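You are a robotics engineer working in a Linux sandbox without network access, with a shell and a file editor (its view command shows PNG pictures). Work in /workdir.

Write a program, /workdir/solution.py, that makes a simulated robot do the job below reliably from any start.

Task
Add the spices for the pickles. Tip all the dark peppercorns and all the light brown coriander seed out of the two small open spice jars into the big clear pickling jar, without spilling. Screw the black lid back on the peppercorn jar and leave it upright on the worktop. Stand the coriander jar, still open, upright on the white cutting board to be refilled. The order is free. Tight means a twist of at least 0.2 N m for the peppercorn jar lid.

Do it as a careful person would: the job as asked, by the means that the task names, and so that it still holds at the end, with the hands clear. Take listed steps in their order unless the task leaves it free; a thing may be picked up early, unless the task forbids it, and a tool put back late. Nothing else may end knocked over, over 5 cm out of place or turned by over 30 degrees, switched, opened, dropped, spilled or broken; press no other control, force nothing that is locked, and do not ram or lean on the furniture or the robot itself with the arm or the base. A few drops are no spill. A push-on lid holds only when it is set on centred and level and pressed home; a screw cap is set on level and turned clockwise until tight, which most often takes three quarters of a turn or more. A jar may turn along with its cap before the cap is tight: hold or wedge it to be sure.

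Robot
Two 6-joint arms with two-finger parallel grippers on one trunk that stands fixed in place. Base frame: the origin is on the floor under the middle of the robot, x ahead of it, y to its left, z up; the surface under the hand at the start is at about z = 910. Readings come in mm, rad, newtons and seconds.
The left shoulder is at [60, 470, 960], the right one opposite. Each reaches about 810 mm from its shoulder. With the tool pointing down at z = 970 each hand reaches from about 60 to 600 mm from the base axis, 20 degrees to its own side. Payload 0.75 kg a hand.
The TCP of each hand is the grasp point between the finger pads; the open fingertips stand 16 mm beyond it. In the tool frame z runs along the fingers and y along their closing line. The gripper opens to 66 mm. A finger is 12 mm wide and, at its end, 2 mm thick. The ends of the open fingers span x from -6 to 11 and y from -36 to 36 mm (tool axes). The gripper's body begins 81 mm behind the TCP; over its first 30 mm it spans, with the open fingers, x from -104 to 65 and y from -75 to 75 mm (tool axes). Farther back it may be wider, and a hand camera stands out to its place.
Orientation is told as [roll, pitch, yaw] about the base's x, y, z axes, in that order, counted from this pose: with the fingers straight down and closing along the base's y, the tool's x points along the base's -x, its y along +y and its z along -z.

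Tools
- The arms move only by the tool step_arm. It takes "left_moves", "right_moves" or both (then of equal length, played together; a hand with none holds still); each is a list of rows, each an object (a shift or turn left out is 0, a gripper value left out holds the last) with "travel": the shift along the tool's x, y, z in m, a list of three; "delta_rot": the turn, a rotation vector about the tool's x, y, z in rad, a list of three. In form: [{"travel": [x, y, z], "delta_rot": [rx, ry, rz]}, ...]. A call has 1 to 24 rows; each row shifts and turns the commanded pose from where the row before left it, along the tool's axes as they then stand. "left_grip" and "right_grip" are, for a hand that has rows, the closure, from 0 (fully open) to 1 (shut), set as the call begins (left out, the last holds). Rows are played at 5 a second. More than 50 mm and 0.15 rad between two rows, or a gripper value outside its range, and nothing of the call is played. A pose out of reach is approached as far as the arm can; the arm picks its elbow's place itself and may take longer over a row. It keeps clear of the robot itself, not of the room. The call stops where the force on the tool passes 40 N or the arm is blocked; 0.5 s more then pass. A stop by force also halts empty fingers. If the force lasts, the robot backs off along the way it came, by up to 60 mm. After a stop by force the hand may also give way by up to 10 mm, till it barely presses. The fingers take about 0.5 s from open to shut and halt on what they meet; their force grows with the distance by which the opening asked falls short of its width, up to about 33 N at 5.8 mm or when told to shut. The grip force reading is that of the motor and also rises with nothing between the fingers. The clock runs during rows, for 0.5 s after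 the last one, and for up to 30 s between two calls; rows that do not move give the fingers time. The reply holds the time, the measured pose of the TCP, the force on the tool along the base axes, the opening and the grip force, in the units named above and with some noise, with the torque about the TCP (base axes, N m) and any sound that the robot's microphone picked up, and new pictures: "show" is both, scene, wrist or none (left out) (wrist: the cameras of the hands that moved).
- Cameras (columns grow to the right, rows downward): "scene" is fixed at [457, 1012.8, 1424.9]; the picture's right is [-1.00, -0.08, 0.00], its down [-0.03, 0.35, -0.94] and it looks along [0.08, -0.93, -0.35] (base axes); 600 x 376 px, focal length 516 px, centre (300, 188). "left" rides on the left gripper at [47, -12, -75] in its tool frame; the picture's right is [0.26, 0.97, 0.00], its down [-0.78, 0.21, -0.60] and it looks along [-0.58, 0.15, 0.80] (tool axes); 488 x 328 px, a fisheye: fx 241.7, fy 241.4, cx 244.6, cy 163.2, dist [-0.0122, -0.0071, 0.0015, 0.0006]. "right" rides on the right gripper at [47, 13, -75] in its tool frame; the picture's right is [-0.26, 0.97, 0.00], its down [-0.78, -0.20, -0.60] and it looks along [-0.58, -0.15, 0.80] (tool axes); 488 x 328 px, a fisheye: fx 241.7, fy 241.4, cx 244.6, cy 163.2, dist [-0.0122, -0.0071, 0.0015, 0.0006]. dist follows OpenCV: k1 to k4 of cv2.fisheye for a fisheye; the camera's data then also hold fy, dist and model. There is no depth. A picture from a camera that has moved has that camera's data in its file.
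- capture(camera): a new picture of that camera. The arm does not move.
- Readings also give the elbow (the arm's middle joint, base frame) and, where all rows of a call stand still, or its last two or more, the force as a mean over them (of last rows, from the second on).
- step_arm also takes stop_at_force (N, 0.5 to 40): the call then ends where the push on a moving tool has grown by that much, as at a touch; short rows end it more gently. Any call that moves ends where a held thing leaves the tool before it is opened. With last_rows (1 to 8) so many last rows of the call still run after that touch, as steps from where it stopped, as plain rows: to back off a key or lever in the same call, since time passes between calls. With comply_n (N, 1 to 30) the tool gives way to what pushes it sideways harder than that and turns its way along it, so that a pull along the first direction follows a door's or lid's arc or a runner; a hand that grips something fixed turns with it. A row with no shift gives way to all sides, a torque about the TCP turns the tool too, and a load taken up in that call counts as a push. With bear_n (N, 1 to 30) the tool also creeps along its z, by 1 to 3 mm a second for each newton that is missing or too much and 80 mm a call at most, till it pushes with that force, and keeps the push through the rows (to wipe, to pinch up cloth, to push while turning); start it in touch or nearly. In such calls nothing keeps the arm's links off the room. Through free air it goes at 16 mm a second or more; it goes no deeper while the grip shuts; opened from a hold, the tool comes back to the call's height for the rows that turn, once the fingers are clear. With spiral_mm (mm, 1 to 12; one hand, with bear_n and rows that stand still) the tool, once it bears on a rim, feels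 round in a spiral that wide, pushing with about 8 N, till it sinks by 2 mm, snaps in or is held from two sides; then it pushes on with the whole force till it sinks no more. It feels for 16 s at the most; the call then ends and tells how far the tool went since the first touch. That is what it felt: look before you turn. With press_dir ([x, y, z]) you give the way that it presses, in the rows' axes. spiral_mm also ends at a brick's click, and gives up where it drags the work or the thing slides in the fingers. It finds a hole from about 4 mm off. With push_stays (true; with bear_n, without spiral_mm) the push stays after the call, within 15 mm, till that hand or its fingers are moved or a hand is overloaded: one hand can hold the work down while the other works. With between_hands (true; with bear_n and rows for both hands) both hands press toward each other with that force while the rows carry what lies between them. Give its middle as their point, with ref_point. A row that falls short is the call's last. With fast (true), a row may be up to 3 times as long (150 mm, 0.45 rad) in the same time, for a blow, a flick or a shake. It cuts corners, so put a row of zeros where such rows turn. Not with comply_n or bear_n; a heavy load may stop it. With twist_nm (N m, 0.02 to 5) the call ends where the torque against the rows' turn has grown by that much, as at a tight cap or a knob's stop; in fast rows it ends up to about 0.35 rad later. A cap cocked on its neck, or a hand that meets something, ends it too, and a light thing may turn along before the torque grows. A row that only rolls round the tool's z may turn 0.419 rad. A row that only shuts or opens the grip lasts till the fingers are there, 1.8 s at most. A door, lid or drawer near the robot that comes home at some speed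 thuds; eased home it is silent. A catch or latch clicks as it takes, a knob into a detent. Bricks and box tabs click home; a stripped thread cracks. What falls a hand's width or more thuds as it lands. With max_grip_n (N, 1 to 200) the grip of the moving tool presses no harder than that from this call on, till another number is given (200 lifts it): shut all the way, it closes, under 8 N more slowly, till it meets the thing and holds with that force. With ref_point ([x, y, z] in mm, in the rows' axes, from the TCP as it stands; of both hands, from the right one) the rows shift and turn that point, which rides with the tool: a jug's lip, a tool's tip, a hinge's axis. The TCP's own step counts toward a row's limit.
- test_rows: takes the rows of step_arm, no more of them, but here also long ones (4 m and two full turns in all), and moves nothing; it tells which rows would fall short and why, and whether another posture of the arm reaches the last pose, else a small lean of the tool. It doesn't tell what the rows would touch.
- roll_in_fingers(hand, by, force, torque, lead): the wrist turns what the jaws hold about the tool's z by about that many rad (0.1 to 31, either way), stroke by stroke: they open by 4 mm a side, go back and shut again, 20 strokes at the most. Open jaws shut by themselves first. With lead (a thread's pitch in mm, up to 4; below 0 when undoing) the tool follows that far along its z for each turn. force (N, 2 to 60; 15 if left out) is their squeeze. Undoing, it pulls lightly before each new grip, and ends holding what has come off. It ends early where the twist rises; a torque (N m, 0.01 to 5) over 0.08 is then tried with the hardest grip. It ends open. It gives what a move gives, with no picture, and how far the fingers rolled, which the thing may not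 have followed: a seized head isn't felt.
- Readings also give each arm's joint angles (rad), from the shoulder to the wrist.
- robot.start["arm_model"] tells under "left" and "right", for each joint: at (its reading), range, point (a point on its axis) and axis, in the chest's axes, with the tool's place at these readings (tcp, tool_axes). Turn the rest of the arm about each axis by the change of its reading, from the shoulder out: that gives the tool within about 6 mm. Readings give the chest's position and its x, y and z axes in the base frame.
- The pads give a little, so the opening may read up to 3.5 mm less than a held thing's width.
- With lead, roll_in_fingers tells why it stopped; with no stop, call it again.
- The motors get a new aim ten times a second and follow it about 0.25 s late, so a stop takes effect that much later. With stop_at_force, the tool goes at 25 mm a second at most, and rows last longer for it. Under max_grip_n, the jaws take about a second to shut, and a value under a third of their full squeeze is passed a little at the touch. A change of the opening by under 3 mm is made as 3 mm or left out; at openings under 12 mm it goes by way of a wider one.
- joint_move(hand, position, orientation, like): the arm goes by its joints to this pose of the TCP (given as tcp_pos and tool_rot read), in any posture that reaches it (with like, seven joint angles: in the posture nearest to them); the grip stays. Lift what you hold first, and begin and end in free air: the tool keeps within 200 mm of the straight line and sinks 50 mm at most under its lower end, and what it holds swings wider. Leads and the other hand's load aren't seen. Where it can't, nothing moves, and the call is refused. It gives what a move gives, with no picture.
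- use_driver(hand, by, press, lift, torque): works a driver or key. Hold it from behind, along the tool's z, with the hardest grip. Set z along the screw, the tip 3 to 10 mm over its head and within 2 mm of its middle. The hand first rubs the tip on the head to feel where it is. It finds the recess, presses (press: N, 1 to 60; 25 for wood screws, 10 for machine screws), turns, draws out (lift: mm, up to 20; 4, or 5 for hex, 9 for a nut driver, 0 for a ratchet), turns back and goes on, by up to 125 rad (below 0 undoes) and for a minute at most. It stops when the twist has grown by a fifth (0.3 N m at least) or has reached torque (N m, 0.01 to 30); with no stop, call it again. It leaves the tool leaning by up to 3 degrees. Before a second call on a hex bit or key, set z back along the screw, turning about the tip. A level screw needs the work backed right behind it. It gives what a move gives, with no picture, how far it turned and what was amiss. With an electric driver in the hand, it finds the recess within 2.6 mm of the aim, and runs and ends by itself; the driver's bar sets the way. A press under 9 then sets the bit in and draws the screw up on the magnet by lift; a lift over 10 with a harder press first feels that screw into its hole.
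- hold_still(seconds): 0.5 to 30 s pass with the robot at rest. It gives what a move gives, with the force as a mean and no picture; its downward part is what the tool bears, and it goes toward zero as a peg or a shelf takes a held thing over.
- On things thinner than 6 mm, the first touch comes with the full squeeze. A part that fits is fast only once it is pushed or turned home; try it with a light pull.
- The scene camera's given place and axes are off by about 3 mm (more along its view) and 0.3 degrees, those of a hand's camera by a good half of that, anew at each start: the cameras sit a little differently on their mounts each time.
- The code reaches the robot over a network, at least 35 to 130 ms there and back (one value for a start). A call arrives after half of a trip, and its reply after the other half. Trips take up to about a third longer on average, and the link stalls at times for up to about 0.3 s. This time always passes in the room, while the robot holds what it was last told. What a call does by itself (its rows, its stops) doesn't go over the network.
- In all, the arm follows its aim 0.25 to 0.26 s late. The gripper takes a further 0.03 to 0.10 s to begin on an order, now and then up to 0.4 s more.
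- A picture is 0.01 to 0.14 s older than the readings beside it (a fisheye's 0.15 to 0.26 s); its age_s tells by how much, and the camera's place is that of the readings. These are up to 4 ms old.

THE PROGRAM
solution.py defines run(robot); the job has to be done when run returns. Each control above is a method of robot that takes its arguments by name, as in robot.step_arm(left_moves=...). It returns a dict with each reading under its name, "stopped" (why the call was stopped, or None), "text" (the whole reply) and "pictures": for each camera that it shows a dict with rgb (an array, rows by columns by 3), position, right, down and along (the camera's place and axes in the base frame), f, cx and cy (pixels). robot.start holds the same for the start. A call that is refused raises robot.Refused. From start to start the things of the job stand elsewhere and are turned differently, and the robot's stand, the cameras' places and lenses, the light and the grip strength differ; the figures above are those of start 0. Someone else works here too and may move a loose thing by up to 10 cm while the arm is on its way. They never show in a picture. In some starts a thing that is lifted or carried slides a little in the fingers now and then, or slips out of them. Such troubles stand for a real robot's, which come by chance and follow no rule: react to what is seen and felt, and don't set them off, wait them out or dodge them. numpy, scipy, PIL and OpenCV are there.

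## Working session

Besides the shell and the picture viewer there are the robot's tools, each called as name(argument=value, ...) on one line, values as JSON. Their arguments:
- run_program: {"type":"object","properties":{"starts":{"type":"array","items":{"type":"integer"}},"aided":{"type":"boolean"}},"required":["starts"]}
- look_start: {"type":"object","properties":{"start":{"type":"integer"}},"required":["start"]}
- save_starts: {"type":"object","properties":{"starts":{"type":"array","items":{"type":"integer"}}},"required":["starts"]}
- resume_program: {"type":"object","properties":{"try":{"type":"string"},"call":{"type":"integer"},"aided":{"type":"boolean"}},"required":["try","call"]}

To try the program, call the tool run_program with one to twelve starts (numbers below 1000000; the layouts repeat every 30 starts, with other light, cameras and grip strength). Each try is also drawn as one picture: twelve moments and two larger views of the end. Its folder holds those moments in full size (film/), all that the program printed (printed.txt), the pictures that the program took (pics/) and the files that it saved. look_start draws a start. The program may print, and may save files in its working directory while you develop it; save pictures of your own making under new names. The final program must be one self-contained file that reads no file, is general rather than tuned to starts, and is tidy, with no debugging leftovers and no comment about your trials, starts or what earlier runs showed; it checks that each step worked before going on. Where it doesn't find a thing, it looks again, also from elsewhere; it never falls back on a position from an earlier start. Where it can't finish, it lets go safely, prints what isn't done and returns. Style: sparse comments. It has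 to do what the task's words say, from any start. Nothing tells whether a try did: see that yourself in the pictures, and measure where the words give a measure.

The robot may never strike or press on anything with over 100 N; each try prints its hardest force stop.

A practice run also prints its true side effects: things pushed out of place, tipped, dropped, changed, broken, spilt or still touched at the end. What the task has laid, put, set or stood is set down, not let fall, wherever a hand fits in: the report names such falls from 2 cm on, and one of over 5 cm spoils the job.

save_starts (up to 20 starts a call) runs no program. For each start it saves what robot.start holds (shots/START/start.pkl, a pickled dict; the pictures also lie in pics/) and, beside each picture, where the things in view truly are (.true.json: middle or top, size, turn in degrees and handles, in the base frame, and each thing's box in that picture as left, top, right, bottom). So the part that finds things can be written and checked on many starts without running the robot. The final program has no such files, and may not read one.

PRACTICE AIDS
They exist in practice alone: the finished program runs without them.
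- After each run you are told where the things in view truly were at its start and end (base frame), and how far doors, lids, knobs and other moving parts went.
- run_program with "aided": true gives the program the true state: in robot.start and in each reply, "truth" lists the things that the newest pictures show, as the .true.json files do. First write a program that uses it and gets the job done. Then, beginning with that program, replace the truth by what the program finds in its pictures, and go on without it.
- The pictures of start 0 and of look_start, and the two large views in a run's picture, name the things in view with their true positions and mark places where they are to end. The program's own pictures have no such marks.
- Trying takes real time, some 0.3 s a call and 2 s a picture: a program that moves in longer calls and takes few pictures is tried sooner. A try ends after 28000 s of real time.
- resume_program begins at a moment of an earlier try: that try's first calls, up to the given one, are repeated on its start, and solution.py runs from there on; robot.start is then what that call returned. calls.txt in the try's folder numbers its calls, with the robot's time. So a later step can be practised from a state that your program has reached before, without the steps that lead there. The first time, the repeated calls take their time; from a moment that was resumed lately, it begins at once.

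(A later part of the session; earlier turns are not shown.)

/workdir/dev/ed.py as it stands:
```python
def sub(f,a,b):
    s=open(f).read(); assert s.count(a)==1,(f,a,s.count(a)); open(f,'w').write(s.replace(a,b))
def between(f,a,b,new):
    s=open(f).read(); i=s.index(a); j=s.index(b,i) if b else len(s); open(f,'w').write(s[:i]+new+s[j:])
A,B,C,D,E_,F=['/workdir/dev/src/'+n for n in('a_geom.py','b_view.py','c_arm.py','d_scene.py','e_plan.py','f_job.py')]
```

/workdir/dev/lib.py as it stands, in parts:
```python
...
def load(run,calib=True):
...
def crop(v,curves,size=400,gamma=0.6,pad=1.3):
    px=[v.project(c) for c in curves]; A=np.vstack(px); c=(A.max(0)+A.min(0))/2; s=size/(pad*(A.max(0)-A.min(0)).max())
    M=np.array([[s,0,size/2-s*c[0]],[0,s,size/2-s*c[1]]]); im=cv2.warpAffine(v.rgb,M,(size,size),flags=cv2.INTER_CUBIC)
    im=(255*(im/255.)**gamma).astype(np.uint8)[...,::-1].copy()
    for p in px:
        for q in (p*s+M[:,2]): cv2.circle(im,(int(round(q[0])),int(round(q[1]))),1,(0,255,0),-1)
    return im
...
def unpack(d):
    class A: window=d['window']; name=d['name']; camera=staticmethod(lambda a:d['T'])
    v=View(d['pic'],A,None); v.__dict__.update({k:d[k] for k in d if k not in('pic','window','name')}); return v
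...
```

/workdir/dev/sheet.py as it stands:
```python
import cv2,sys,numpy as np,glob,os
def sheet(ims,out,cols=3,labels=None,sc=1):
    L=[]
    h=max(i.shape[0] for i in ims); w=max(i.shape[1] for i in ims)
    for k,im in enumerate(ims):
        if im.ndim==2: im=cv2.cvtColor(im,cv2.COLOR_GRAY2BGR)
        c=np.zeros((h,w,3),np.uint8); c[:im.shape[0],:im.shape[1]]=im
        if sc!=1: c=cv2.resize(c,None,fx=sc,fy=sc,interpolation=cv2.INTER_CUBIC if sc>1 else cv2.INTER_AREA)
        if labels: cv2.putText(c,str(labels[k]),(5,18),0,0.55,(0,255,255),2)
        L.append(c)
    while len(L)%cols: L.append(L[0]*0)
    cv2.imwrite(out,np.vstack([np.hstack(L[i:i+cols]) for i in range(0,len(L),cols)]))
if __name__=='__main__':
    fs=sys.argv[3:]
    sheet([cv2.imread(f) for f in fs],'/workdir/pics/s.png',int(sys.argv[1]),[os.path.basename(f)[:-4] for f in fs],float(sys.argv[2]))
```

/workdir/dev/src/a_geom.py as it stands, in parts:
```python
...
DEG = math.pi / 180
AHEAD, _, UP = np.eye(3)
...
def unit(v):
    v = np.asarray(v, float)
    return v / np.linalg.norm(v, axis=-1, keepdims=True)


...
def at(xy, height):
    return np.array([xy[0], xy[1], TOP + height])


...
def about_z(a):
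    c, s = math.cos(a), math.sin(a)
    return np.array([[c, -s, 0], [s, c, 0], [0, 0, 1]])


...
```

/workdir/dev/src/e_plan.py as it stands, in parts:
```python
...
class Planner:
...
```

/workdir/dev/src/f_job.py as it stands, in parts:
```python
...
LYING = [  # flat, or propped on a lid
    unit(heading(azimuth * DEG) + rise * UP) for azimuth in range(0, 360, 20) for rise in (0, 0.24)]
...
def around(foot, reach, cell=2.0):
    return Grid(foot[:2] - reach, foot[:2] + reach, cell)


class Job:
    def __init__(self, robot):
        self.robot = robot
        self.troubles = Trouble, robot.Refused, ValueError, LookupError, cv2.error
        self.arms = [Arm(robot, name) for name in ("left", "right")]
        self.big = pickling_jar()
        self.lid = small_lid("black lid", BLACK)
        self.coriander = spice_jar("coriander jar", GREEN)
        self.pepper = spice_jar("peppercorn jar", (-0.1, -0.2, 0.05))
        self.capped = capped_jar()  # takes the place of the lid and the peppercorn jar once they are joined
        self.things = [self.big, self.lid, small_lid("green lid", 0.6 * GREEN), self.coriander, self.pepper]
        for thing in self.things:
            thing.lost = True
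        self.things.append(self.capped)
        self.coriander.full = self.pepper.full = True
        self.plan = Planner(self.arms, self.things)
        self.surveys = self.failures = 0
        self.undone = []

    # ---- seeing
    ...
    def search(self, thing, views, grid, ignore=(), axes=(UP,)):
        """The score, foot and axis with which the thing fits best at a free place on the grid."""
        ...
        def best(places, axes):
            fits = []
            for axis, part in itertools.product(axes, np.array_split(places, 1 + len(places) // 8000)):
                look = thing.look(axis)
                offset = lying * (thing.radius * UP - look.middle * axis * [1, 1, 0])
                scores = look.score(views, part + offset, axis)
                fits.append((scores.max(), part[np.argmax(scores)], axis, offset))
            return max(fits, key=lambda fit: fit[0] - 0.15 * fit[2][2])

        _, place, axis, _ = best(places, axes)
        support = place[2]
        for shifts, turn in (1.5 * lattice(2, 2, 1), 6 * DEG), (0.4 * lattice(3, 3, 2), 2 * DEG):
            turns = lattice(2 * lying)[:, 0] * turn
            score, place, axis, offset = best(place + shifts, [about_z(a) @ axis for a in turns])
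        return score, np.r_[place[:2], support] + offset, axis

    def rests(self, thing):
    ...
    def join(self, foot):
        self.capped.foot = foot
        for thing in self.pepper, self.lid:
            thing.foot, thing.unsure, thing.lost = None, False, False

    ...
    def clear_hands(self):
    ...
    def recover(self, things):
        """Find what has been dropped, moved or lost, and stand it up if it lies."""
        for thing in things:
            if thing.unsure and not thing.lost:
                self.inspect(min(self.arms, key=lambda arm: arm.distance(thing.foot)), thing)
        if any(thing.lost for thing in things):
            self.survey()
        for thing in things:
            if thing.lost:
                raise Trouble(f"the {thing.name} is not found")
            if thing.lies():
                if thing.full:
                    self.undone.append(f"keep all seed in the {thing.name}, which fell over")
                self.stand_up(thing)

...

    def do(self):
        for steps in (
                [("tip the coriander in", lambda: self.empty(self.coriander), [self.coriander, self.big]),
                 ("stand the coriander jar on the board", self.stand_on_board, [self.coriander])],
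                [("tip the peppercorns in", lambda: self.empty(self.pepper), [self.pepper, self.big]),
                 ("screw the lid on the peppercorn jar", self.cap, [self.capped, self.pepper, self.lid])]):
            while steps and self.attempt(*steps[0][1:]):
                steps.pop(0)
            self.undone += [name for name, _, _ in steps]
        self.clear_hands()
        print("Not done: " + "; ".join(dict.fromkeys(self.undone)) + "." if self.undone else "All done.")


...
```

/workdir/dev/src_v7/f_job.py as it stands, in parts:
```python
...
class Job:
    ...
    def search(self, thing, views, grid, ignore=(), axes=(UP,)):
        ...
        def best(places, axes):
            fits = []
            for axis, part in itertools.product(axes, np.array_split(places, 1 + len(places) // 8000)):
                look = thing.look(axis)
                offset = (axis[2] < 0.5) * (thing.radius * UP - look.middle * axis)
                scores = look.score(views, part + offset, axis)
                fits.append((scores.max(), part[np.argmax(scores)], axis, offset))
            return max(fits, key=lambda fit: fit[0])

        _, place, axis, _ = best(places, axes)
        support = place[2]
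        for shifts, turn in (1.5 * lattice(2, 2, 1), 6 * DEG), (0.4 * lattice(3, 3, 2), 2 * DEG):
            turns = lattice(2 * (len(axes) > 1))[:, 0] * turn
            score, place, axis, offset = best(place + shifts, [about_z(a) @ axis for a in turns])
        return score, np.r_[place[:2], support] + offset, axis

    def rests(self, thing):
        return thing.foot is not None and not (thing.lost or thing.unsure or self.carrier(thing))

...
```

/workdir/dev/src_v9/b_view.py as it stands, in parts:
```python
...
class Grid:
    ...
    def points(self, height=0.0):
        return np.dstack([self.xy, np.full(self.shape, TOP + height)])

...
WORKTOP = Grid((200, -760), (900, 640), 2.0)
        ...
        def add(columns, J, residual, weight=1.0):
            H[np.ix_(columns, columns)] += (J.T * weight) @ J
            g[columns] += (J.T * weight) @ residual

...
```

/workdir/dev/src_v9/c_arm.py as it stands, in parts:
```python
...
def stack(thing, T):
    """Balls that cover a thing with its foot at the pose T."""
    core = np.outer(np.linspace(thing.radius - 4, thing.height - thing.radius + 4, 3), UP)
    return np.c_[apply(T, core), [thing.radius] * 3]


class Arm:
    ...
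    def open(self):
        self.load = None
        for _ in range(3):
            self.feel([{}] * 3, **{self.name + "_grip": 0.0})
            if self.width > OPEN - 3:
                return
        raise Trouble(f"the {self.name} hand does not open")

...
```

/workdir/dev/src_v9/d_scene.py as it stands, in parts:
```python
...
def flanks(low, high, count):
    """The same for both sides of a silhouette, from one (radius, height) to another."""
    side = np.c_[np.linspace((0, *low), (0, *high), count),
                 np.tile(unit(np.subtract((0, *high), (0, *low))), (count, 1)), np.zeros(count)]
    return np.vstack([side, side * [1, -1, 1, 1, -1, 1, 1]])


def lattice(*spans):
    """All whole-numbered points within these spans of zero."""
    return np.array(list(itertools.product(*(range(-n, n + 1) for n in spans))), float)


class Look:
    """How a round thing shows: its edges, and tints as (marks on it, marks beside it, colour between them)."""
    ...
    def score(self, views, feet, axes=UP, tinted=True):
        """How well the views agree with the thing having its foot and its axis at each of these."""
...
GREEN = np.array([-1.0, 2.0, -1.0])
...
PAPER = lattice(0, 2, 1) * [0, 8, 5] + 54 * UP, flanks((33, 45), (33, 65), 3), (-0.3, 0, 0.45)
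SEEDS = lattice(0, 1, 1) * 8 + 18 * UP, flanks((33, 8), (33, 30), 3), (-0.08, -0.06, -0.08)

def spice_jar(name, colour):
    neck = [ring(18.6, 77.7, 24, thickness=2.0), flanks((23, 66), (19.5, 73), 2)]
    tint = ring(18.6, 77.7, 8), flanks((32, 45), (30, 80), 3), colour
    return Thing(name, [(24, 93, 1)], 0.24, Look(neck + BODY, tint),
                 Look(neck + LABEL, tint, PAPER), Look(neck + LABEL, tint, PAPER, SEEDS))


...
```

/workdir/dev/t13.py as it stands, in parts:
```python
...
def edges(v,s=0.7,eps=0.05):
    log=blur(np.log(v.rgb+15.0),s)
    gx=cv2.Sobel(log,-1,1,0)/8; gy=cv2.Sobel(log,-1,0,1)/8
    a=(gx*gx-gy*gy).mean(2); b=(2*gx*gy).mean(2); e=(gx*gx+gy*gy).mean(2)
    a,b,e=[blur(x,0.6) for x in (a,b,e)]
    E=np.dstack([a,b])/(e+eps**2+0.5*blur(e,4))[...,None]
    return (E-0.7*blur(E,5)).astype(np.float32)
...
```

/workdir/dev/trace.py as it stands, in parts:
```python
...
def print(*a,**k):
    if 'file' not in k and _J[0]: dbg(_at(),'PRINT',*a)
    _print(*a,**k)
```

```bash
cd /workdir/dev; export OMP_NUM_THREADS=1; cat > t106.py <<'E'
exec(open('lib.py').read())
def fit(lk,vs,places,axes):
    def best(places,axes):
        fs=[]
        for ax in axes:
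            off=24*UP-lk.middle*ax*[1,1,0]; s=lk.score(vs,places+off,ax); fs.append((s.max(),places[np.argmax(s)],ax,off))
        return max(fs,key=lambda f:f[0]-.15*f[2][2])
    s0,p,a,_=best(places,axes)
    for sh,turn in (1.5*lattice(2,2,1),6*DEG),(.4*lattice(3,3,2),2*DEG):
        s,p,a,off=best(p+sh,[about_z(x)@a for x in lattice(2)[:,0]*turn])
    return s,p+off,a,s0
BEYOND=lattice(0,1,1)*8+18*UP, lattice(0,1,1)*8+108*UP,(-0.08,-0.06,-0.08)
BOTH=lattice(0,1,1)*8+18*UP, np.vstack([flanks((33,8),(33,30),2)[:,:3],lattice(0,1,1)*8+106*UP]),(-0.08,-0.06,-0.08)
for f in sorted(glob.glob('ly/*.pkl'))[int(sys.argv[1])::2]:
  for d in pickle.load(open(f,'rb')):
    vs=[unpack(x) for x in d['views']]
    th=spice_jar('x',GREEN if d['name'][0]=='c' else (-0.1,-0.2,0.05)); lk=th.fallen[d['full']]
    c=np.array(d['centre']); P=around(at(c,0),42,3.).points().reshape(-1,3)
    o=[]
    looks=[lk]+([Look([lk.edges],*lk.tints[:2],BEYOND),Look([lk.edges],*lk.tints[:2],BOTH)] if d['full'] else [])
    s,fo,a,s0=fit(lk,vs,P,LYING)
    for l in looks:
        r=[fit(l,vs,P,[x for x in LYING if sg*(x@a)>.85]) for sg in(1,-1)]
        o.append(' '.join('%.2f(%.2f)/%2.0f'%(x[0],x[3],np.linalg.norm((x[1]+46.5*x[2]-c)[:2])) for x in r))
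    print(d['run'][:3],d['run'][9:].ljust(3),str(d['k']).ljust(3),d['name'][0],'F' if d['full'] else 'e',d['tilt'],' | '.join(o),flush=True)
E
(timeout 570 python t106.py 0 > la.txt 2>&1 &  timeout 570 python t106.py 1 > lb.txt 2>&1; wait); cat la.txt lb.txt | sort -k5,5 -k4,4 -k1,2
```

```text
031 199 68  c F 90 0.28(0.23)/ 8 0.23(0.20)/70 | 0.32(0.24)/ 8 0.24(0.22)/65 | 0.31(0.24)/ 7 0.24(0.20)/66
031 199 77  c F 90 0.35(0.29)/ 7 0.22(0.20)/20 | 0.34(0.29)/ 7 0.26(0.23)/13 | 0.34(0.29)/ 7 0.26(0.21)/20
032 210 68  c F 90 0.31(0.29)/ 4 0.22(0.21)/61 | 0.32(0.29)/ 4 0.25(0.22)/61 | 0.31(0.29)/ 4 0.22(0.20)/61
032 210 77  c F 90 0.33(0.29)/ 3 0.24(0.22)/ 6 | 0.31(0.28)/ 3 0.23(0.20)/50 | 0.32(0.28)/ 3 0.20(0.19)/47
032 212 66  c F 90 0.47(0.43)/ 2 0.31(0.29)/24 | 0.45(0.44)/ 3 0.24(0.20)/24 | 0.45(0.43)/ 3 0.26(0.23)/24
032 212 75  c F 90 0.48(0.43)/ 1 0.29(0.25)/23 | 0.48(0.46)/ 1 0.21(0.17)/20 | 0.48(0.45)/ 2 0.21(0.18)/20
032 216 66  c F 90 0.53(0.51)/ 2 0.41(0.39)/16 | 0.49(0.47)/ 3 0.41(0.38)/16 | 0.50(0.48)/ 3 0.40(0.37)/16
032 216 75  c F 90 0.41(0.39)/ 3 0.34(0.32)/11 | 0.38(0.36)/ 3 0.34(0.30)/12 | 0.39(0.37)/ 3 0.34(0.31)/11
032 218 66  c F 90 0.43(0.38)/ 2 0.23(0.21)/11 | 0.46(0.41)/ 2 0.18(0.17)/60 | 0.45(0.40)/ 2 0.21(0.19)/61
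032 218 75  c F 90 0.43(0.35)/ 3 0.28(0.23)/60 | 0.46(0.40)/ 3 0.23(0.20)/60 | 0.45(0.37)/ 3 0.25(0.22)/60
032 237 70  c F 90 0.44(0.40)/ 4 0.27(0.24)/15 | 0.42(0.35)/ 7 0.28(0.25)/ 7 | 0.43(0.38)/ 7 0.28(0.25)/ 7
032 237 79  c F 90 0.43(0.42)/ 5 0.29(0.26)/14 | 0.42(0.41)/ 4 0.28(0.27)/ 5 | 0.43(0.42)/ 4 0.29(0.27)/ 5
032 238 74  c F 90 0.36(0.32)/ 3 0.22(0.19)/57 | 0.37(0.33)/ 3 0.21(0.17)/11 | 0.37(0.32)/ 3 0.19(0.16)/57
032 238 84  c F 90 0.39(0.35)/ 2 0.22(0.20)/22 | 0.36(0.34)/ 3 0.25(0.22)/24 | 0.37(0.34)/ 3 0.24(0.21)/22
036 293 95  c F 90 0.30(0.29)/ 5 0.27(0.26)/33 | 0.35(0.33)/24 0.16(0.14)/40 | 0.34(0.33)/19 0.18(0.17)/34
038 335 67  c F 90 0.47(0.43)/ 2 0.26(0.25)/16 | 0.51(0.49)/ 3 0.18(0.17)/21 | 0.50(0.47)/ 2 0.21(0.19)/21
038 335 76  c F 90 0.49(0.45)/ 1 0.26(0.23)/16 | 0.53(0.50)/ 1 0.15(0.14)/31 | 0.52(0.48)/ 1 0.19(0.15)/16
038 345 65  c F 91 0.38(0.37)/ 1 0.21(0.19)/31 | 0.44(0.43)/ 2 0.19(0.17)/37 | 0.42(0.41)/ 2 0.19(0.17)/37
038 345 74  c F 91 0.41(0.40)/ 1 0.23(0.21)/15 | 0.47(0.45)/ 1 0.21(0.20)/12 | 0.45(0.44)/ 1 0.19(0.16)/15
024 18  109 c F 90 0.43(0.38)/ 3 0.37(0.35)/14 | 0.43(0.40)/ 3 0.33(0.29)/14 | 0.41(0.36)/ 3 0.33(0.30)/14
024 26  105 c F 90 0.37(0.32)/ 6 0.24(0.20)/56 | 0.36(0.33)/ 5 0.23(0.21)/57 | 0.37(0.33)/ 6 0.25(0.20)/56
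036 293 104 c F 90 0.36(0.34)/25 0.24(0.23)/36 | 0.37(0.36)/23 0.17(0.16)/31 | 0.37(0.36)/23 0.15(0.14)/31
024 0   128 p F 90 0.40(0.35)/ 2 0.24(0.21)/19 | 0.40(0.35)/ 2 0.19(0.17)/10 | 0.40(0.35)/ 2 0.22(0.17)/18
024 12  118 p F 90 0.40(0.37)/ 5 0.33(0.31)/27 | 0.40(0.37)/ 5 0.21(0.18)/ 6 | 0.40(0.37)/ 5 0.22(0.21)/19
024 3   110 p F 91 0.30(0.26)/ 2 0.22(0.22)/21 | 0.36(0.33)/ 2 0.16(0.14)/11 | 0.30(0.26)/ 2 0.17(0.15)/11
024 7   123 p F 91 0.42(0.36)/ 4 0.31(0.29)/23 | 0.39(0.36)/10 0.26(0.24)/20 | 0.39(0.36)/10 0.24(0.22)/23
025 12  149 p F 90 0.41(0.33)/ 4 0.30(0.29)/ 9 | 0.43(0.30)/ 4 0.28(0.27)/ 8 | 0.43(0.30)/ 4 0.29(0.28)/ 8
025 12  159 p F 90 0.34(0.30)/ 3 0.26(0.21)/ 6 | 0.37(0.35)/ 4 0.24(0.22)/14 | 0.36(0.33)/ 3 0.24(0.21)/14
026 18  120 p F 90 0.35(0.32)/ 3 0.23(0.23)/15 | 0.35(0.33)/ 3 0.25(0.23)/16 | 0.35(0.33)/ 3 0.25(0.23)/16
026 18  129 p F 90 0.31(0.29)/ 4 0.27(0.24)/ 6 | 0.32(0.30)/ 4 0.24(0.21)/ 8 | 0.31(0.29)/ 4 0.24(0.21)/ 8
031 163 112 p F 90 0.27(0.23)/ 3 0.19(0.18)/13 | 0.15(0.15)/ 9 0.28(0.27)/14 | 0.15(0.14)/ 9 0.19(0.18)/14
031 163 121 p F 90 0.29(0.26)/ 4 0.28(0.26)/ 9 | 0.27(0.24)/11 0.30(0.29)/ 8 | 0.28(0.25)/11 0.30(0.28)/ 8
032 229 109 p F 90 0.44(0.38)/ 6 0.36(0.33)/12 | 0.44(0.39)/ 6 0.23(0.22)/ 7 | 0.44(0.39)/ 6 0.26(0.25)/ 8
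032 229 118 p F 90 0.41(0.36)/ 5 0.35(0.33)/11 | 0.42(0.36)/ 5 0.25(0.21)/ 9 | 0.41(0.36)/ 5 0.27(0.21)/11
038 199 115 p F 90 0.36(0.36)/26 0.35(0.34)/ 7 | 0.26(0.26)/27 0.34(0.32)/ 9 | 0.30(0.29)/27 0.34(0.32)/ 9
038 199 124 p F 90 0.37(0.37)/25 0.41(0.31)/ 6 | 0.26(0.26)/25 0.41(0.33)/ 6 | 0.30(0.29)/26 0.37(0.29)/ 6
032 214 93  c e 90 0.41(0.36)/ 3 0.27(0.26)/26
038 338 90  c e 90 0.35(0.34)/ 2 0.22(0.21)/64
038 338 99  c e 90 0.35(0.32)/ 2 0.26(0.22)/62
038 348 91  c e 90 0.39(0.35)/ 4 0.25(0.23)/19
024 0   122 c e 90 0.39(0.36)/ 3 0.26(0.24)/23
024 12  111 c e 90 0.36(0.33)/ 5 0.20(0.20)/60
024 3   104 c e 90 0.37(0.34)/ 3 0.23(0.21)/65
024 7   117 c e 90 0.28(0.25)/14 0.21(0.19)/59
032 214 102 c e 90 0.39(0.35)/ 4 0.27(0.23)/20
032 220 136 c e 90 0.38(0.33)/12 0.22(0.20)/ 9
032 220 146 c e 90 0.36(0.32)/12 0.20(0.19)/11
032 227 118 c e 90 0.32(0.30)/ 9 0.22(0.20)/16
032 227 127 c e 90 0.29(0.27)/14 0.20(0.18)/61
033 254 164 c e 90 0.39(0.38)/13 0.28(0.25)/17
033 254 173 c e 90 0.35(0.31)/ 9 0.25(0.21)/11
033 263 138 c e 90 0.42(0.39)/ 9 0.25(0.23)/31
033 263 147 c e 90 0.38(0.35)/ 9 0.24(0.23)/70
038 348 100 c e 90 0.37(0.33)/ 4 0.22(0.20)/25
024 18  115 p e 90 0.30(0.25)/ 6 0.22(0.19)/65
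024 26  111 p e 90 0.31(0.29)/ 6 0.20(0.18)/13
030 188 189 p e 90 0.28(0.26)/ 1 0.27(0.24)/64
030 188 200 p e 90 0.37(0.33)/ 2 0.24(0.22)/64
032 211 134 p e 90 0.40(0.31)/ 1 0.20(0.18)/15
032 211 143 p e 90 0.45(0.33)/ 1 0.19(0.15)/14
032 224 161 p e 90 0.35(0.32)/10 0.19(0.14)/25
032 224 170 p e 90 0.36(0.35)/10 0.15(0.12)/18
036 270 157 p e 68 0.32(0.26)/ 2 0.22(0.20)/24
036 270 166 p e 68 0.32(0.26)/ 2 0.17(0.15)/39
036 271 139 p e 73 0.31(0.30)/ 4 0.23(0.18)/18
036 271 149 p e 73 0.36(0.27)/ 2 0.18(0.16)/16
036 273 133 p e 69 0.26(0.22)/52 0.21(0.17)/23
036 273 142 p e 69 0.24(0.21)/30 0.21(0.17)/54
036 274 137 p e 72 0.23(0.23)/19 0.18(0.16)/48
036 274 146 p e 72 0.34(0.27)/ 6 0.18(0.16)/55
036 275 137 p e 72 0.40(0.32)/ 3 0.21(0.20)/15
036 275 146 p e 72 0.38(0.30)/ 3 0.15(0.14)/72
036 277 137 p e 90 0.23(0.21)/ 6 0.23(0.17)/51
036 277 312 p e 90 0.22(0.20)/11 0.19(0.17)/60
036 278 141 p e 88 0.27(0.26)/ 6 0.19(0.18)/16
036 278 233 p e 88 0.33(0.30)/ 3 0.22(0.19)/58
036 282 157 p e 71 0.22(0.20)/21 0.16(0.15)/30
036 282 207 p e 71 0.34(0.31)/ 5 0.14(0.13)/10
036 295 140 p e 71 0.29(0.24)/ 0 0.19(0.15)/32
036 295 150 p e 71 0.24(0.22)/26 0.16(0.12)/16
036 298 163 p e 73 0.33(0.32)/ 4 0.24(0.23)/12
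036 298 172 p e 73 0.32(0.28)/ 3 0.22(0.22)/11
037 273 138 p e 67 0.21(0.19)/13 0.16(0.16)/23
037 273 153 p e 67 0.22(0.18)/28 0.18(0.14)/62
037 277 145 p e 69 0.25(0.20)/59 0.18(0.14)/ 3
037 277 154 p e 69 0.28(0.27)/ 9 0.17(0.11)/65
037 333 144 p e 68 0.33(0.28)/ 2 0.17(0.16)/17
037 333 195 p e 68 0.32(0.27)/ 2 0.15(0.14)/37
037 337 139 p e 90 0.26(0.22)/11 0.17(0.14)/56
037 337 189 p e 90 0.37(0.33)/ 4 0.24(0.14)/62
037 339 144 p e 90 0.24(0.21)/ 1 0.14(0.13)/57
037 339 193 p e 90 0.28(0.26)/ 9 0.15(0.13)/61
038 330 136 p e 90 0.41(0.36)/ 3 0.18(0.16)/23
038 330 145 p e 90 0.38(0.34)/ 3 0.21(0.15)/64
038 332 140 p e 90 0.39(0.35)/ 2 0.23(0.21)/61
038 332 149 p e 90 0.38(0.34)/ 3 0.21(0.19)/59
038 334 137 p e 90 0.36(0.30)/ 5 0.28(0.21)/62
038 334 146 p e 90 0.37(0.32)/ 5 0.28(0.23)/61
038 342 134 p e 90 0.28(0.27)/29 0.27(0.25)/ 6
038 342 143 p e 90 0.27(0.25)/ 5 0.27(0.24)/28
```

```bash
cd /workdir/dev; export OMP_NUM_THREADS=1; cat > t107.py <<'E'
src=open('t106.py').read().split("for f in sorted")[0]; exec(src)
ims=[]
for f,i in (('038_start342',0),('038_start342',1),('036_start273',1),('030_start188',0)):
    d=pickle.load(open(f'ly/{f}.pkl','rb'))[i]; vs=[unpack(x) for x in d['views']]
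    th=spice_jar('x',(-0.1,-0.2,0.05)); lk=th.fallen[0]; c=np.array(d['centre']); P=around(at(c,0),42,3.).points().reshape(-1,3)
    s,fo,a,_=fit(lk,vs,P,LYING); row=[]
    for sg in (1,-1):
        s,f_,ax,_=fit(lk,vs,P,[x for x in LYING if sg*(x@a)>.85])
        print(f,i,'%.2f'%s,'edges %.3f'%lk.score(vs,f_,ax,tinted=False)[0],['%.3f'%(Look([lk.edges],x).score(vs,f_,ax)[0]-lk.score(vs,f_,ax,tinted=False)[0]) for x in lk.tints])
        for v in vs:
            side=unit(np.cross(ax,v.T[:3,3]-f_)); Fm=np.stack([np.cross(side,ax),side,ax]); row.append(crop(v,[f_+lk.edges[:,:3]@Fm],250,pad=2.2))
    ims.append(np.hstack(row))
cv2.imwrite('/workdir/pics/s.png',np.vstack(ims))
E
python t107.py
```

```text
038_start342 0 0.28 edges 0.131 ['0.019', '0.130']
038_start342 0 0.27 edges 0.143 ['0.035', '0.090']
038_start342 1 0.27 edges 0.158 ['0.048', '0.066']
038_start342 1 0.27 edges 0.099 ['0.040', '0.130']
036_start273 1 0.24 edges 0.097 ['0.097', '0.042']
036_start273 1 0.21 edges 0.075 ['0.130', '0.000']
030_start188 0 0.28 edges 0.199 ['0.120', '-0.039']
030_start188 0 0.27 edges 0.159 ['0.129', '-0.019']
```

View /workdir/pics/s.png

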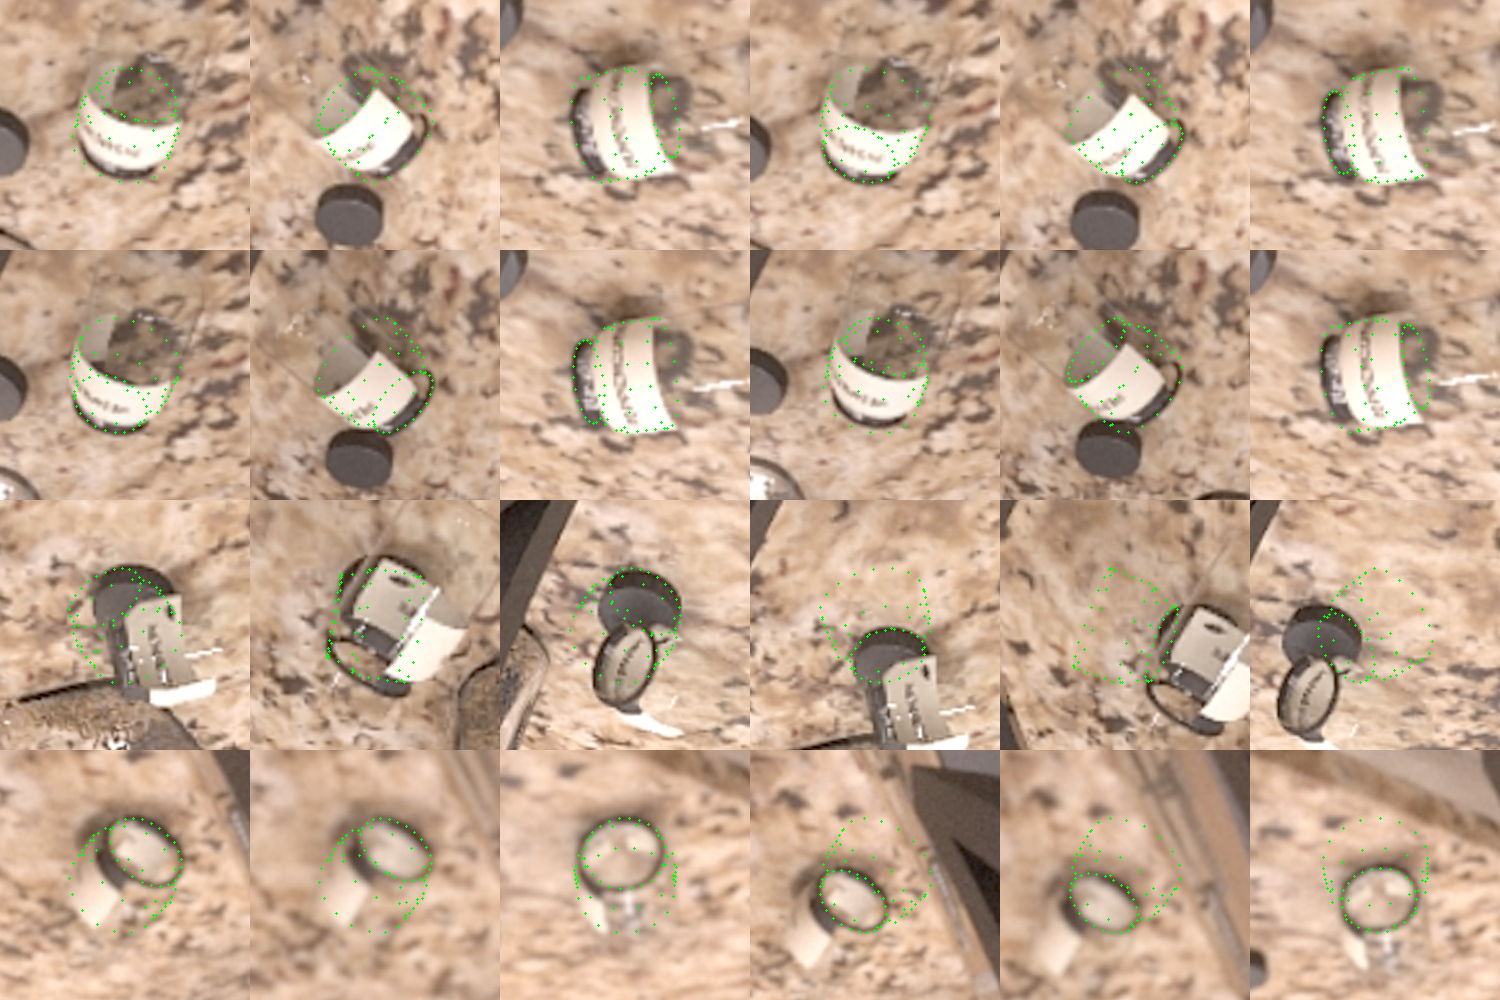

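```bash
cd /workdir/dev; export OMP_NUM_THREADS=1; cp -r src src_v10; python - <<'E'
from ed import *
sub(D,'''SEEDS = lattice(0, 1, 1) * 8 + 18 * UP, flanks((33, 8), (33, 30), 3), (-0.08, -0.06, -0.08)''',
'''SEEDS = lattice(0, 1, 1) * 8 + 18 * UP, lattice(0, 1, 1) * 8 + 108 * UP, (-0.08, -0.06, -0.08)''')
sub(F,'''            return max(fits, key=lambda fit: fit[0] - 0.15 * fit[2][2])

        _, place, axis, _ = best(places, axes)
        support = place[2]
        for shifts, turn in (1.5 * lattice(2, 2, 1), 6 * DEG), (0.4 * lattice(3, 3, 2), 2 * DEG):
            turns = lattice(2 * lying)[:, 0] * turn
            score, place, axis, offset = best(place + shifts, [about_z(a) @ axis for a in turns])
        return score, np.r_[place[:2], support] + offset, axis
''','''            return max(fits, key=lambda fit: fit[0])

        def refined(_, place, axis, offset):
            support = place[2]
            for shifts, turn in (1.5 * lattice(2, 2, 1), 6 * DEG), (0.4 * lattice(3, 3, 2), 2 * DEG):
                turns = lattice(2 * lying)[:, 0] * turn
                score, place, axis, offset = best(place + shifts, [about_z(a) @ axis for a in turns])
            return score, np.r_[place[:2], support] + offset, axis

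        return max((refined(*best(places, [axis])) for axis in axes), key=lambda fit: fit[0] - 0.15 * fit[2][2])
''')
sub(F,'''                    self.undone.append(f"keep all seed in the {thing.name}, which fell over")
''','''                    self.doubts.add(f"The {thing.name} fell over while full; seed may be spilt.")
''')
sub(F,'''        self.undone = []
''','''        self.doubts = set()
''')
sub(F,'''    def do(self):
''','''    def do(self):
        undone = []
''')
sub(F,'''            self.undone += [name for name, _, _ in steps]
        self.clear_hands()
        print("Not done: " + "; ".join(dict.fromkeys(self.undone)) + "." if self.undone else "All done.")
''','''            undone += [name for name, _, _ in steps]
        self.clear_hands()
        print("Not done: " + "; ".join(undone) + "." if undone else "All steps are done.", *self.doubts)
''')
E
cat > t108.py <<'E'
exec(open('lib.py').read())
class R:
    to_edge=to_clutter=np.full(WORKTOP.shape,99.); support=staticmethod(lambda p:p)
J=Job.__new__(Job); J.things=[]; J.plan=Planner([],[]); J.plan.room=R
for f in sorted(glob.glob('ly/*.pkl'))[int(sys.argv[1])::2]:
  for d in pickle.load(open(f,'rb')):
    vs=[unpack(x) for x in d['views']]
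    th=spice_jar('x',GREEN if d['name'][0]=='c' else (-0.1,-0.2,0.05)); th.full=d['full']
    c=np.array(d['centre']); t0=time.time()
    s,fo,a=J.search(th,vs,around(at(c,0),70,2.5),axes=LYING)
    print(d['name'][0],'F' if d['full'] else 'e',d['run'][:3],d['run'][9:].ljust(3),str(d['k']).ljust(3),d['tilt'],'%.2f/%2.0f'%(s,np.linalg.norm((fo+46.5*a-c)[:2])),'rise %.1f'%a[2],'%.0fs'%(time.time()-t0),flush=True)
E
(timeout 570 python t108.py 0 > la.txt 2>&1 &  timeout 570 python t108.py 1 > lb.txt 2>&1; wait); cat la.txt lb.txt | sort | paste - - -
```

```text
c F 024 18  109 90 0.43/ 3 rise 0.0 11s	c F 024 26  105 90 0.36/ 6 rise 0.0 10s	c F 031 199 68  90 0.32/ 7 rise 0.0 9s
c F 031 199 77  90 0.34/ 6 rise 0.0 11s	c F 032 210 68  90 0.34/ 8 rise 0.0 11s	c F 032 210 77  90 0.31/ 3 rise 0.0 11s
c F 032 212 66  90 0.45/ 3 rise 0.0 10s	c F 032 212 75  90 0.48/ 1 rise 0.0 10s	c F 032 216 66  90 0.49/ 3 rise 0.0 10s
c F 032 216 75  90 0.38/ 3 rise 0.0 11s	c F 032 218 66  90 0.46/ 2 rise 0.0 9s	c F 032 218 75  90 0.46/ 2 rise 0.0 9s
c F 032 237 70  90 0.42/ 6 rise 0.0 9s	c F 032 237 79  90 0.42/ 5 rise 0.0 11s	c F 032 238 74  90 0.37/ 3 rise 0.0 11s
c F 032 238 84  90 0.37/ 2 rise 0.0 11s	c F 036 293 104 90 0.35/19 rise 0.0 11s	c F 036 293 95  90 0.35/25 rise 0.0 11s
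c F 038 335 67  90 0.51/ 2 rise 0.0 11s	c F 038 335 76  90 0.53/ 1 rise 0.0 11s	c F 038 345 65  91 0.44/ 2 rise 0.0 11s
c F 038 345 74  91 0.47/ 2 rise 0.0 10s	c e 024 0   122 90 0.39/ 4 rise 0.0 8s	c e 024 12  111 90 0.36/ 5 rise 0.0 7s
c e 024 3   104 90 0.37/ 2 rise 0.0 9s	c e 024 7   117 90 0.28/14 rise 0.0 7s	c e 032 214 102 90 0.39/ 4 rise 0.0 10s
c e 032 214 93  90 0.41/ 3 rise 0.0 9s	c e 032 220 136 90 0.38/12 rise 0.0 9s	c e 032 220 146 90 0.39/ 2 rise 0.0 10s
c e 032 227 118 90 0.34/ 5 rise 0.0 10s	c e 032 227 127 90 0.31/ 5 rise 0.0 9s	c e 033 254 164 90 0.40/10 rise 0.0 11s
c e 033 254 173 90 0.35/ 9 rise 0.0 10s	c e 033 263 138 90 0.42/ 9 rise 0.0 9s	c e 033 263 147 90 0.38/ 9 rise 0.0 10s
c e 038 338 90  90 0.35/ 2 rise 0.0 9s	c e 038 338 99  90 0.35/ 3 rise 0.0 9s	c e 038 348 100 90 0.37/ 4 rise 0.0 10s
c e 038 348 91  90 0.39/ 3 rise 0.0 9s	p F 024 0   128 90 0.40/ 2 rise 0.0 8s	p F 024 12  118 90 0.40/ 5 rise 0.0 10s
p F 024 3   110 91 0.36/ 2 rise 0.0 8s	p F 024 7   123 91 0.40/ 5 rise 0.0 11s	p F 025 12  149 90 0.43/ 5 rise 0.0 8s
p F 025 12  159 90 0.37/ 3 rise 0.0 11s	p F 026 18  120 90 0.35/ 7 rise 0.0 11s	p F 026 18  129 90 0.32/ 4 rise 0.0 11s
p F 031 163 112 90 0.28/13 rise 0.0 8s	p F 031 163 121 90 0.30/ 9 rise 0.0 10s	p F 032 229 109 90 0.44/ 6 rise 0.0 10s
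p F 032 229 118 90 0.41/ 5 rise 0.0 10s	p F 038 199 115 90 0.34/10 rise 0.0 10s	p F 038 199 124 90 0.41/ 6 rise 0.0 9s
p e 024 18  115 90 0.30/ 7 rise 0.0 8s	p e 024 26  111 90 0.31/ 5 rise 0.0 10s	p e 030 188 189 90 0.28/ 1 rise 0.0 11s
p e 030 188 200 90 0.37/ 2 rise 0.0 10s	p e 032 211 134 90 0.40/ 1 rise 0.0 8s	p e 032 211 143 90 0.45/ 1 rise 0.0 10s
p e 032 224 161 90 0.35/11 rise 0.0 9s	p e 032 224 170 90 0.36/10 rise 0.0 9s	p e 036 270 157 68 0.32/ 2 rise 0.2 10s
p e 036 270 166 68 0.32/ 2 rise 0.2 9s	p e 036 271 139 73 0.31/ 3 rise 0.2 10s	p e 036 271 149 73 0.36/ 2 rise 0.2 10s
p e 036 273 133 69 0.26/53 rise 0.0 5s	p e 036 273 142 69 0.31/ 5 rise 0.2 10s	p e 036 274 137 72 0.25/25 rise 0.0 7s
p e 036 274 146 72 0.34/ 5 rise 0.2 10s	p e 036 275 137 72 0.40/ 3 rise 0.2 11s	p e 036 275 146 72 0.38/ 3 rise 0.2 9s
p e 036 277 137 90 0.25/58 rise 0.0 5s	p e 036 277 312 90 0.22/10 rise 0.0 10s	p e 036 278 141 88 0.33/ 4 rise 0.0 5s
p e 036 278 233 88 0.33/ 3 rise 0.2 9s	p e 036 282 157 71 0.22/21 rise 0.0 6s	p e 036 282 207 71 0.34/ 5 rise 0.2 10s
p e 036 295 140 71 0.29/ 0 rise 0.2 11s	p e 036 295 150 71 0.30/ 1 rise 0.2 9s	p e 036 298 163 73 0.33/ 4 rise 0.2 10s
p e 036 298 172 73 0.32/ 4 rise 0.2 10s	p e 037 273 138 67 0.22/15 rise 0.0 6s	p e 037 273 153 67 0.22/38 rise 0.0 7s
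p e 037 277 145 69 0.26/62 rise 0.0 5s	p e 037 277 154 69 0.28/ 4 rise 0.2 10s	p e 037 333 144 68 0.33/ 2 rise 0.2 10s
p e 037 333 195 68 0.32/ 1 rise 0.2 10s	p e 037 337 139 90 0.22/ 6 rise 0.0 6s	p e 037 337 189 90 0.37/ 4 rise 0.0 10s
p e 037 339 144 90 0.24/ 2 rise 0.0 6s	p e 037 339 193 90 0.28/ 2 rise 0.0 10s	p e 038 330 136 90 0.41/ 3 rise 0.0 9s
p e 038 330 145 90 0.38/ 3 rise 0.0 8s	p e 038 332 140 90 0.39/ 2 rise 0.0 10s	p e 038 332 149 90 0.38/ 3 rise 0.0 9s
p e 038 334 137 90 0.36/ 5 rise 0.0 9s	p e 038 334 146 90 0.37/ 5 rise 0.0 9s	p e 038 342 134 90 0.28/30 rise 0.0 11s
p e 038 342 143 90 0.27/ 6 rise 0.0 10s		
```

```bash
cd /workdir/dev; cp -r src src_v11; cat src/[a-y]_*.py > ../solution.py; cp ../solution.py final_v2.py; cd ..; python -m py_compile solution.py; awk 'length>120' solution.py; wc -l solution.py; grep -n "#" solution.py | grep -v "# -----" | cut -c1-170; grep -n "open(\|dbg\|truth\|pickle\.\|import " solution.py; python -m pyflakes solution.py 2>/dev/null
```

```text
1647 solution.py
267:ERROR_SPREAD = np.r_[np.array([2, 1, 1, 5, 2, 4]) * DEG,        # joint zeros
268:                     5, 5, 12, np.array([0.5, 0.5, 0.1]) * DEG,  # place of the arm's foot
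269:                     2, 2, 2, np.full(3, 0.25 * DEG)]            # camera on its mount
370:DROOP = np.array([0, 13, -4, 0, 5, 0]) / 1000   # how far each joint rests from its aim, rad
371:STICK = np.array([2.5, 13, 6, 3, 4, 3]) / 1000  # and how far friction holds it back
374:HAND = np.array(                                # balls that cover the open hand: tool x, y, z, radius
632:SEATED = 85.5  # height of the lid's lower edge on the neck before it is turned
660:    bulk = [(80, 150, 0.25), (59, 190, 1)]  # its body is square: only the corners reach the outer drum
771:APPROACH = 70.0  # the straight way in to a grip
773:ENOUGH = 9.0     # margins are mm of clearance or hundredths of a rad of joint travel, whichever is less
774:TIGHTEST = -5.0  # where nothing else is possible: the drums and the clutter are drawn generously
788:REACHING_GRIPS = [grip(-18, 48, 8), grip(-32, 46, 8), grip(-45, 44, 8)]  # a jar held so can only be laid down
823:        self.blocked = []  # places where a thing could not be set down
989:SURVEY = [  # x, y to the arm's side, z, azimuth inward, dip, roll
993:TIGHT = 0.26  # N m beyond the twist of a freely turning lid
994:LYING = [  # flat, or propped on a lid
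996:PUT_ERROR = 6.0  # how far a thing may come to stand from where it was to be put
1012:        self.capped = capped_jar()  # takes the place of the lid and the peppercorn jar once they are joined
1022:    # ---- seeing
1148:            self.pepper.unsure |= thing is self.lid and self.rests(self.pepper)  # it may have fallen on the lid
1195:    # ---- moving things
1333:    # ---- the steps
1469:        def over(height, aside=1.5):  # seen from one side, the lid seems that much farther off than it is
1497:            if lid_place()[2] > before + 0.4 * LIFT:  # else the thread has caught it after all
1545:            last = headings[-1] if count else max(headings[-1], first - 90 * DEG)  # a grip across squares the lid
1564:    # ---- when something goes wrong
1578:        if thing and thing is not self.lid and arm.squeeze > 8 and 28 < arm.width < 40:  # caught by its neck
6:import functools
7:import itertools
8:import math
10:import cv2
11:import numpy as np
12:from scipy import ndimage, optimize
13:from scipy.spatial.transform import Rotation
532:    def open(self):
1250:                arm.open()
1261:        arm.open()
1550:            turner.open()
```

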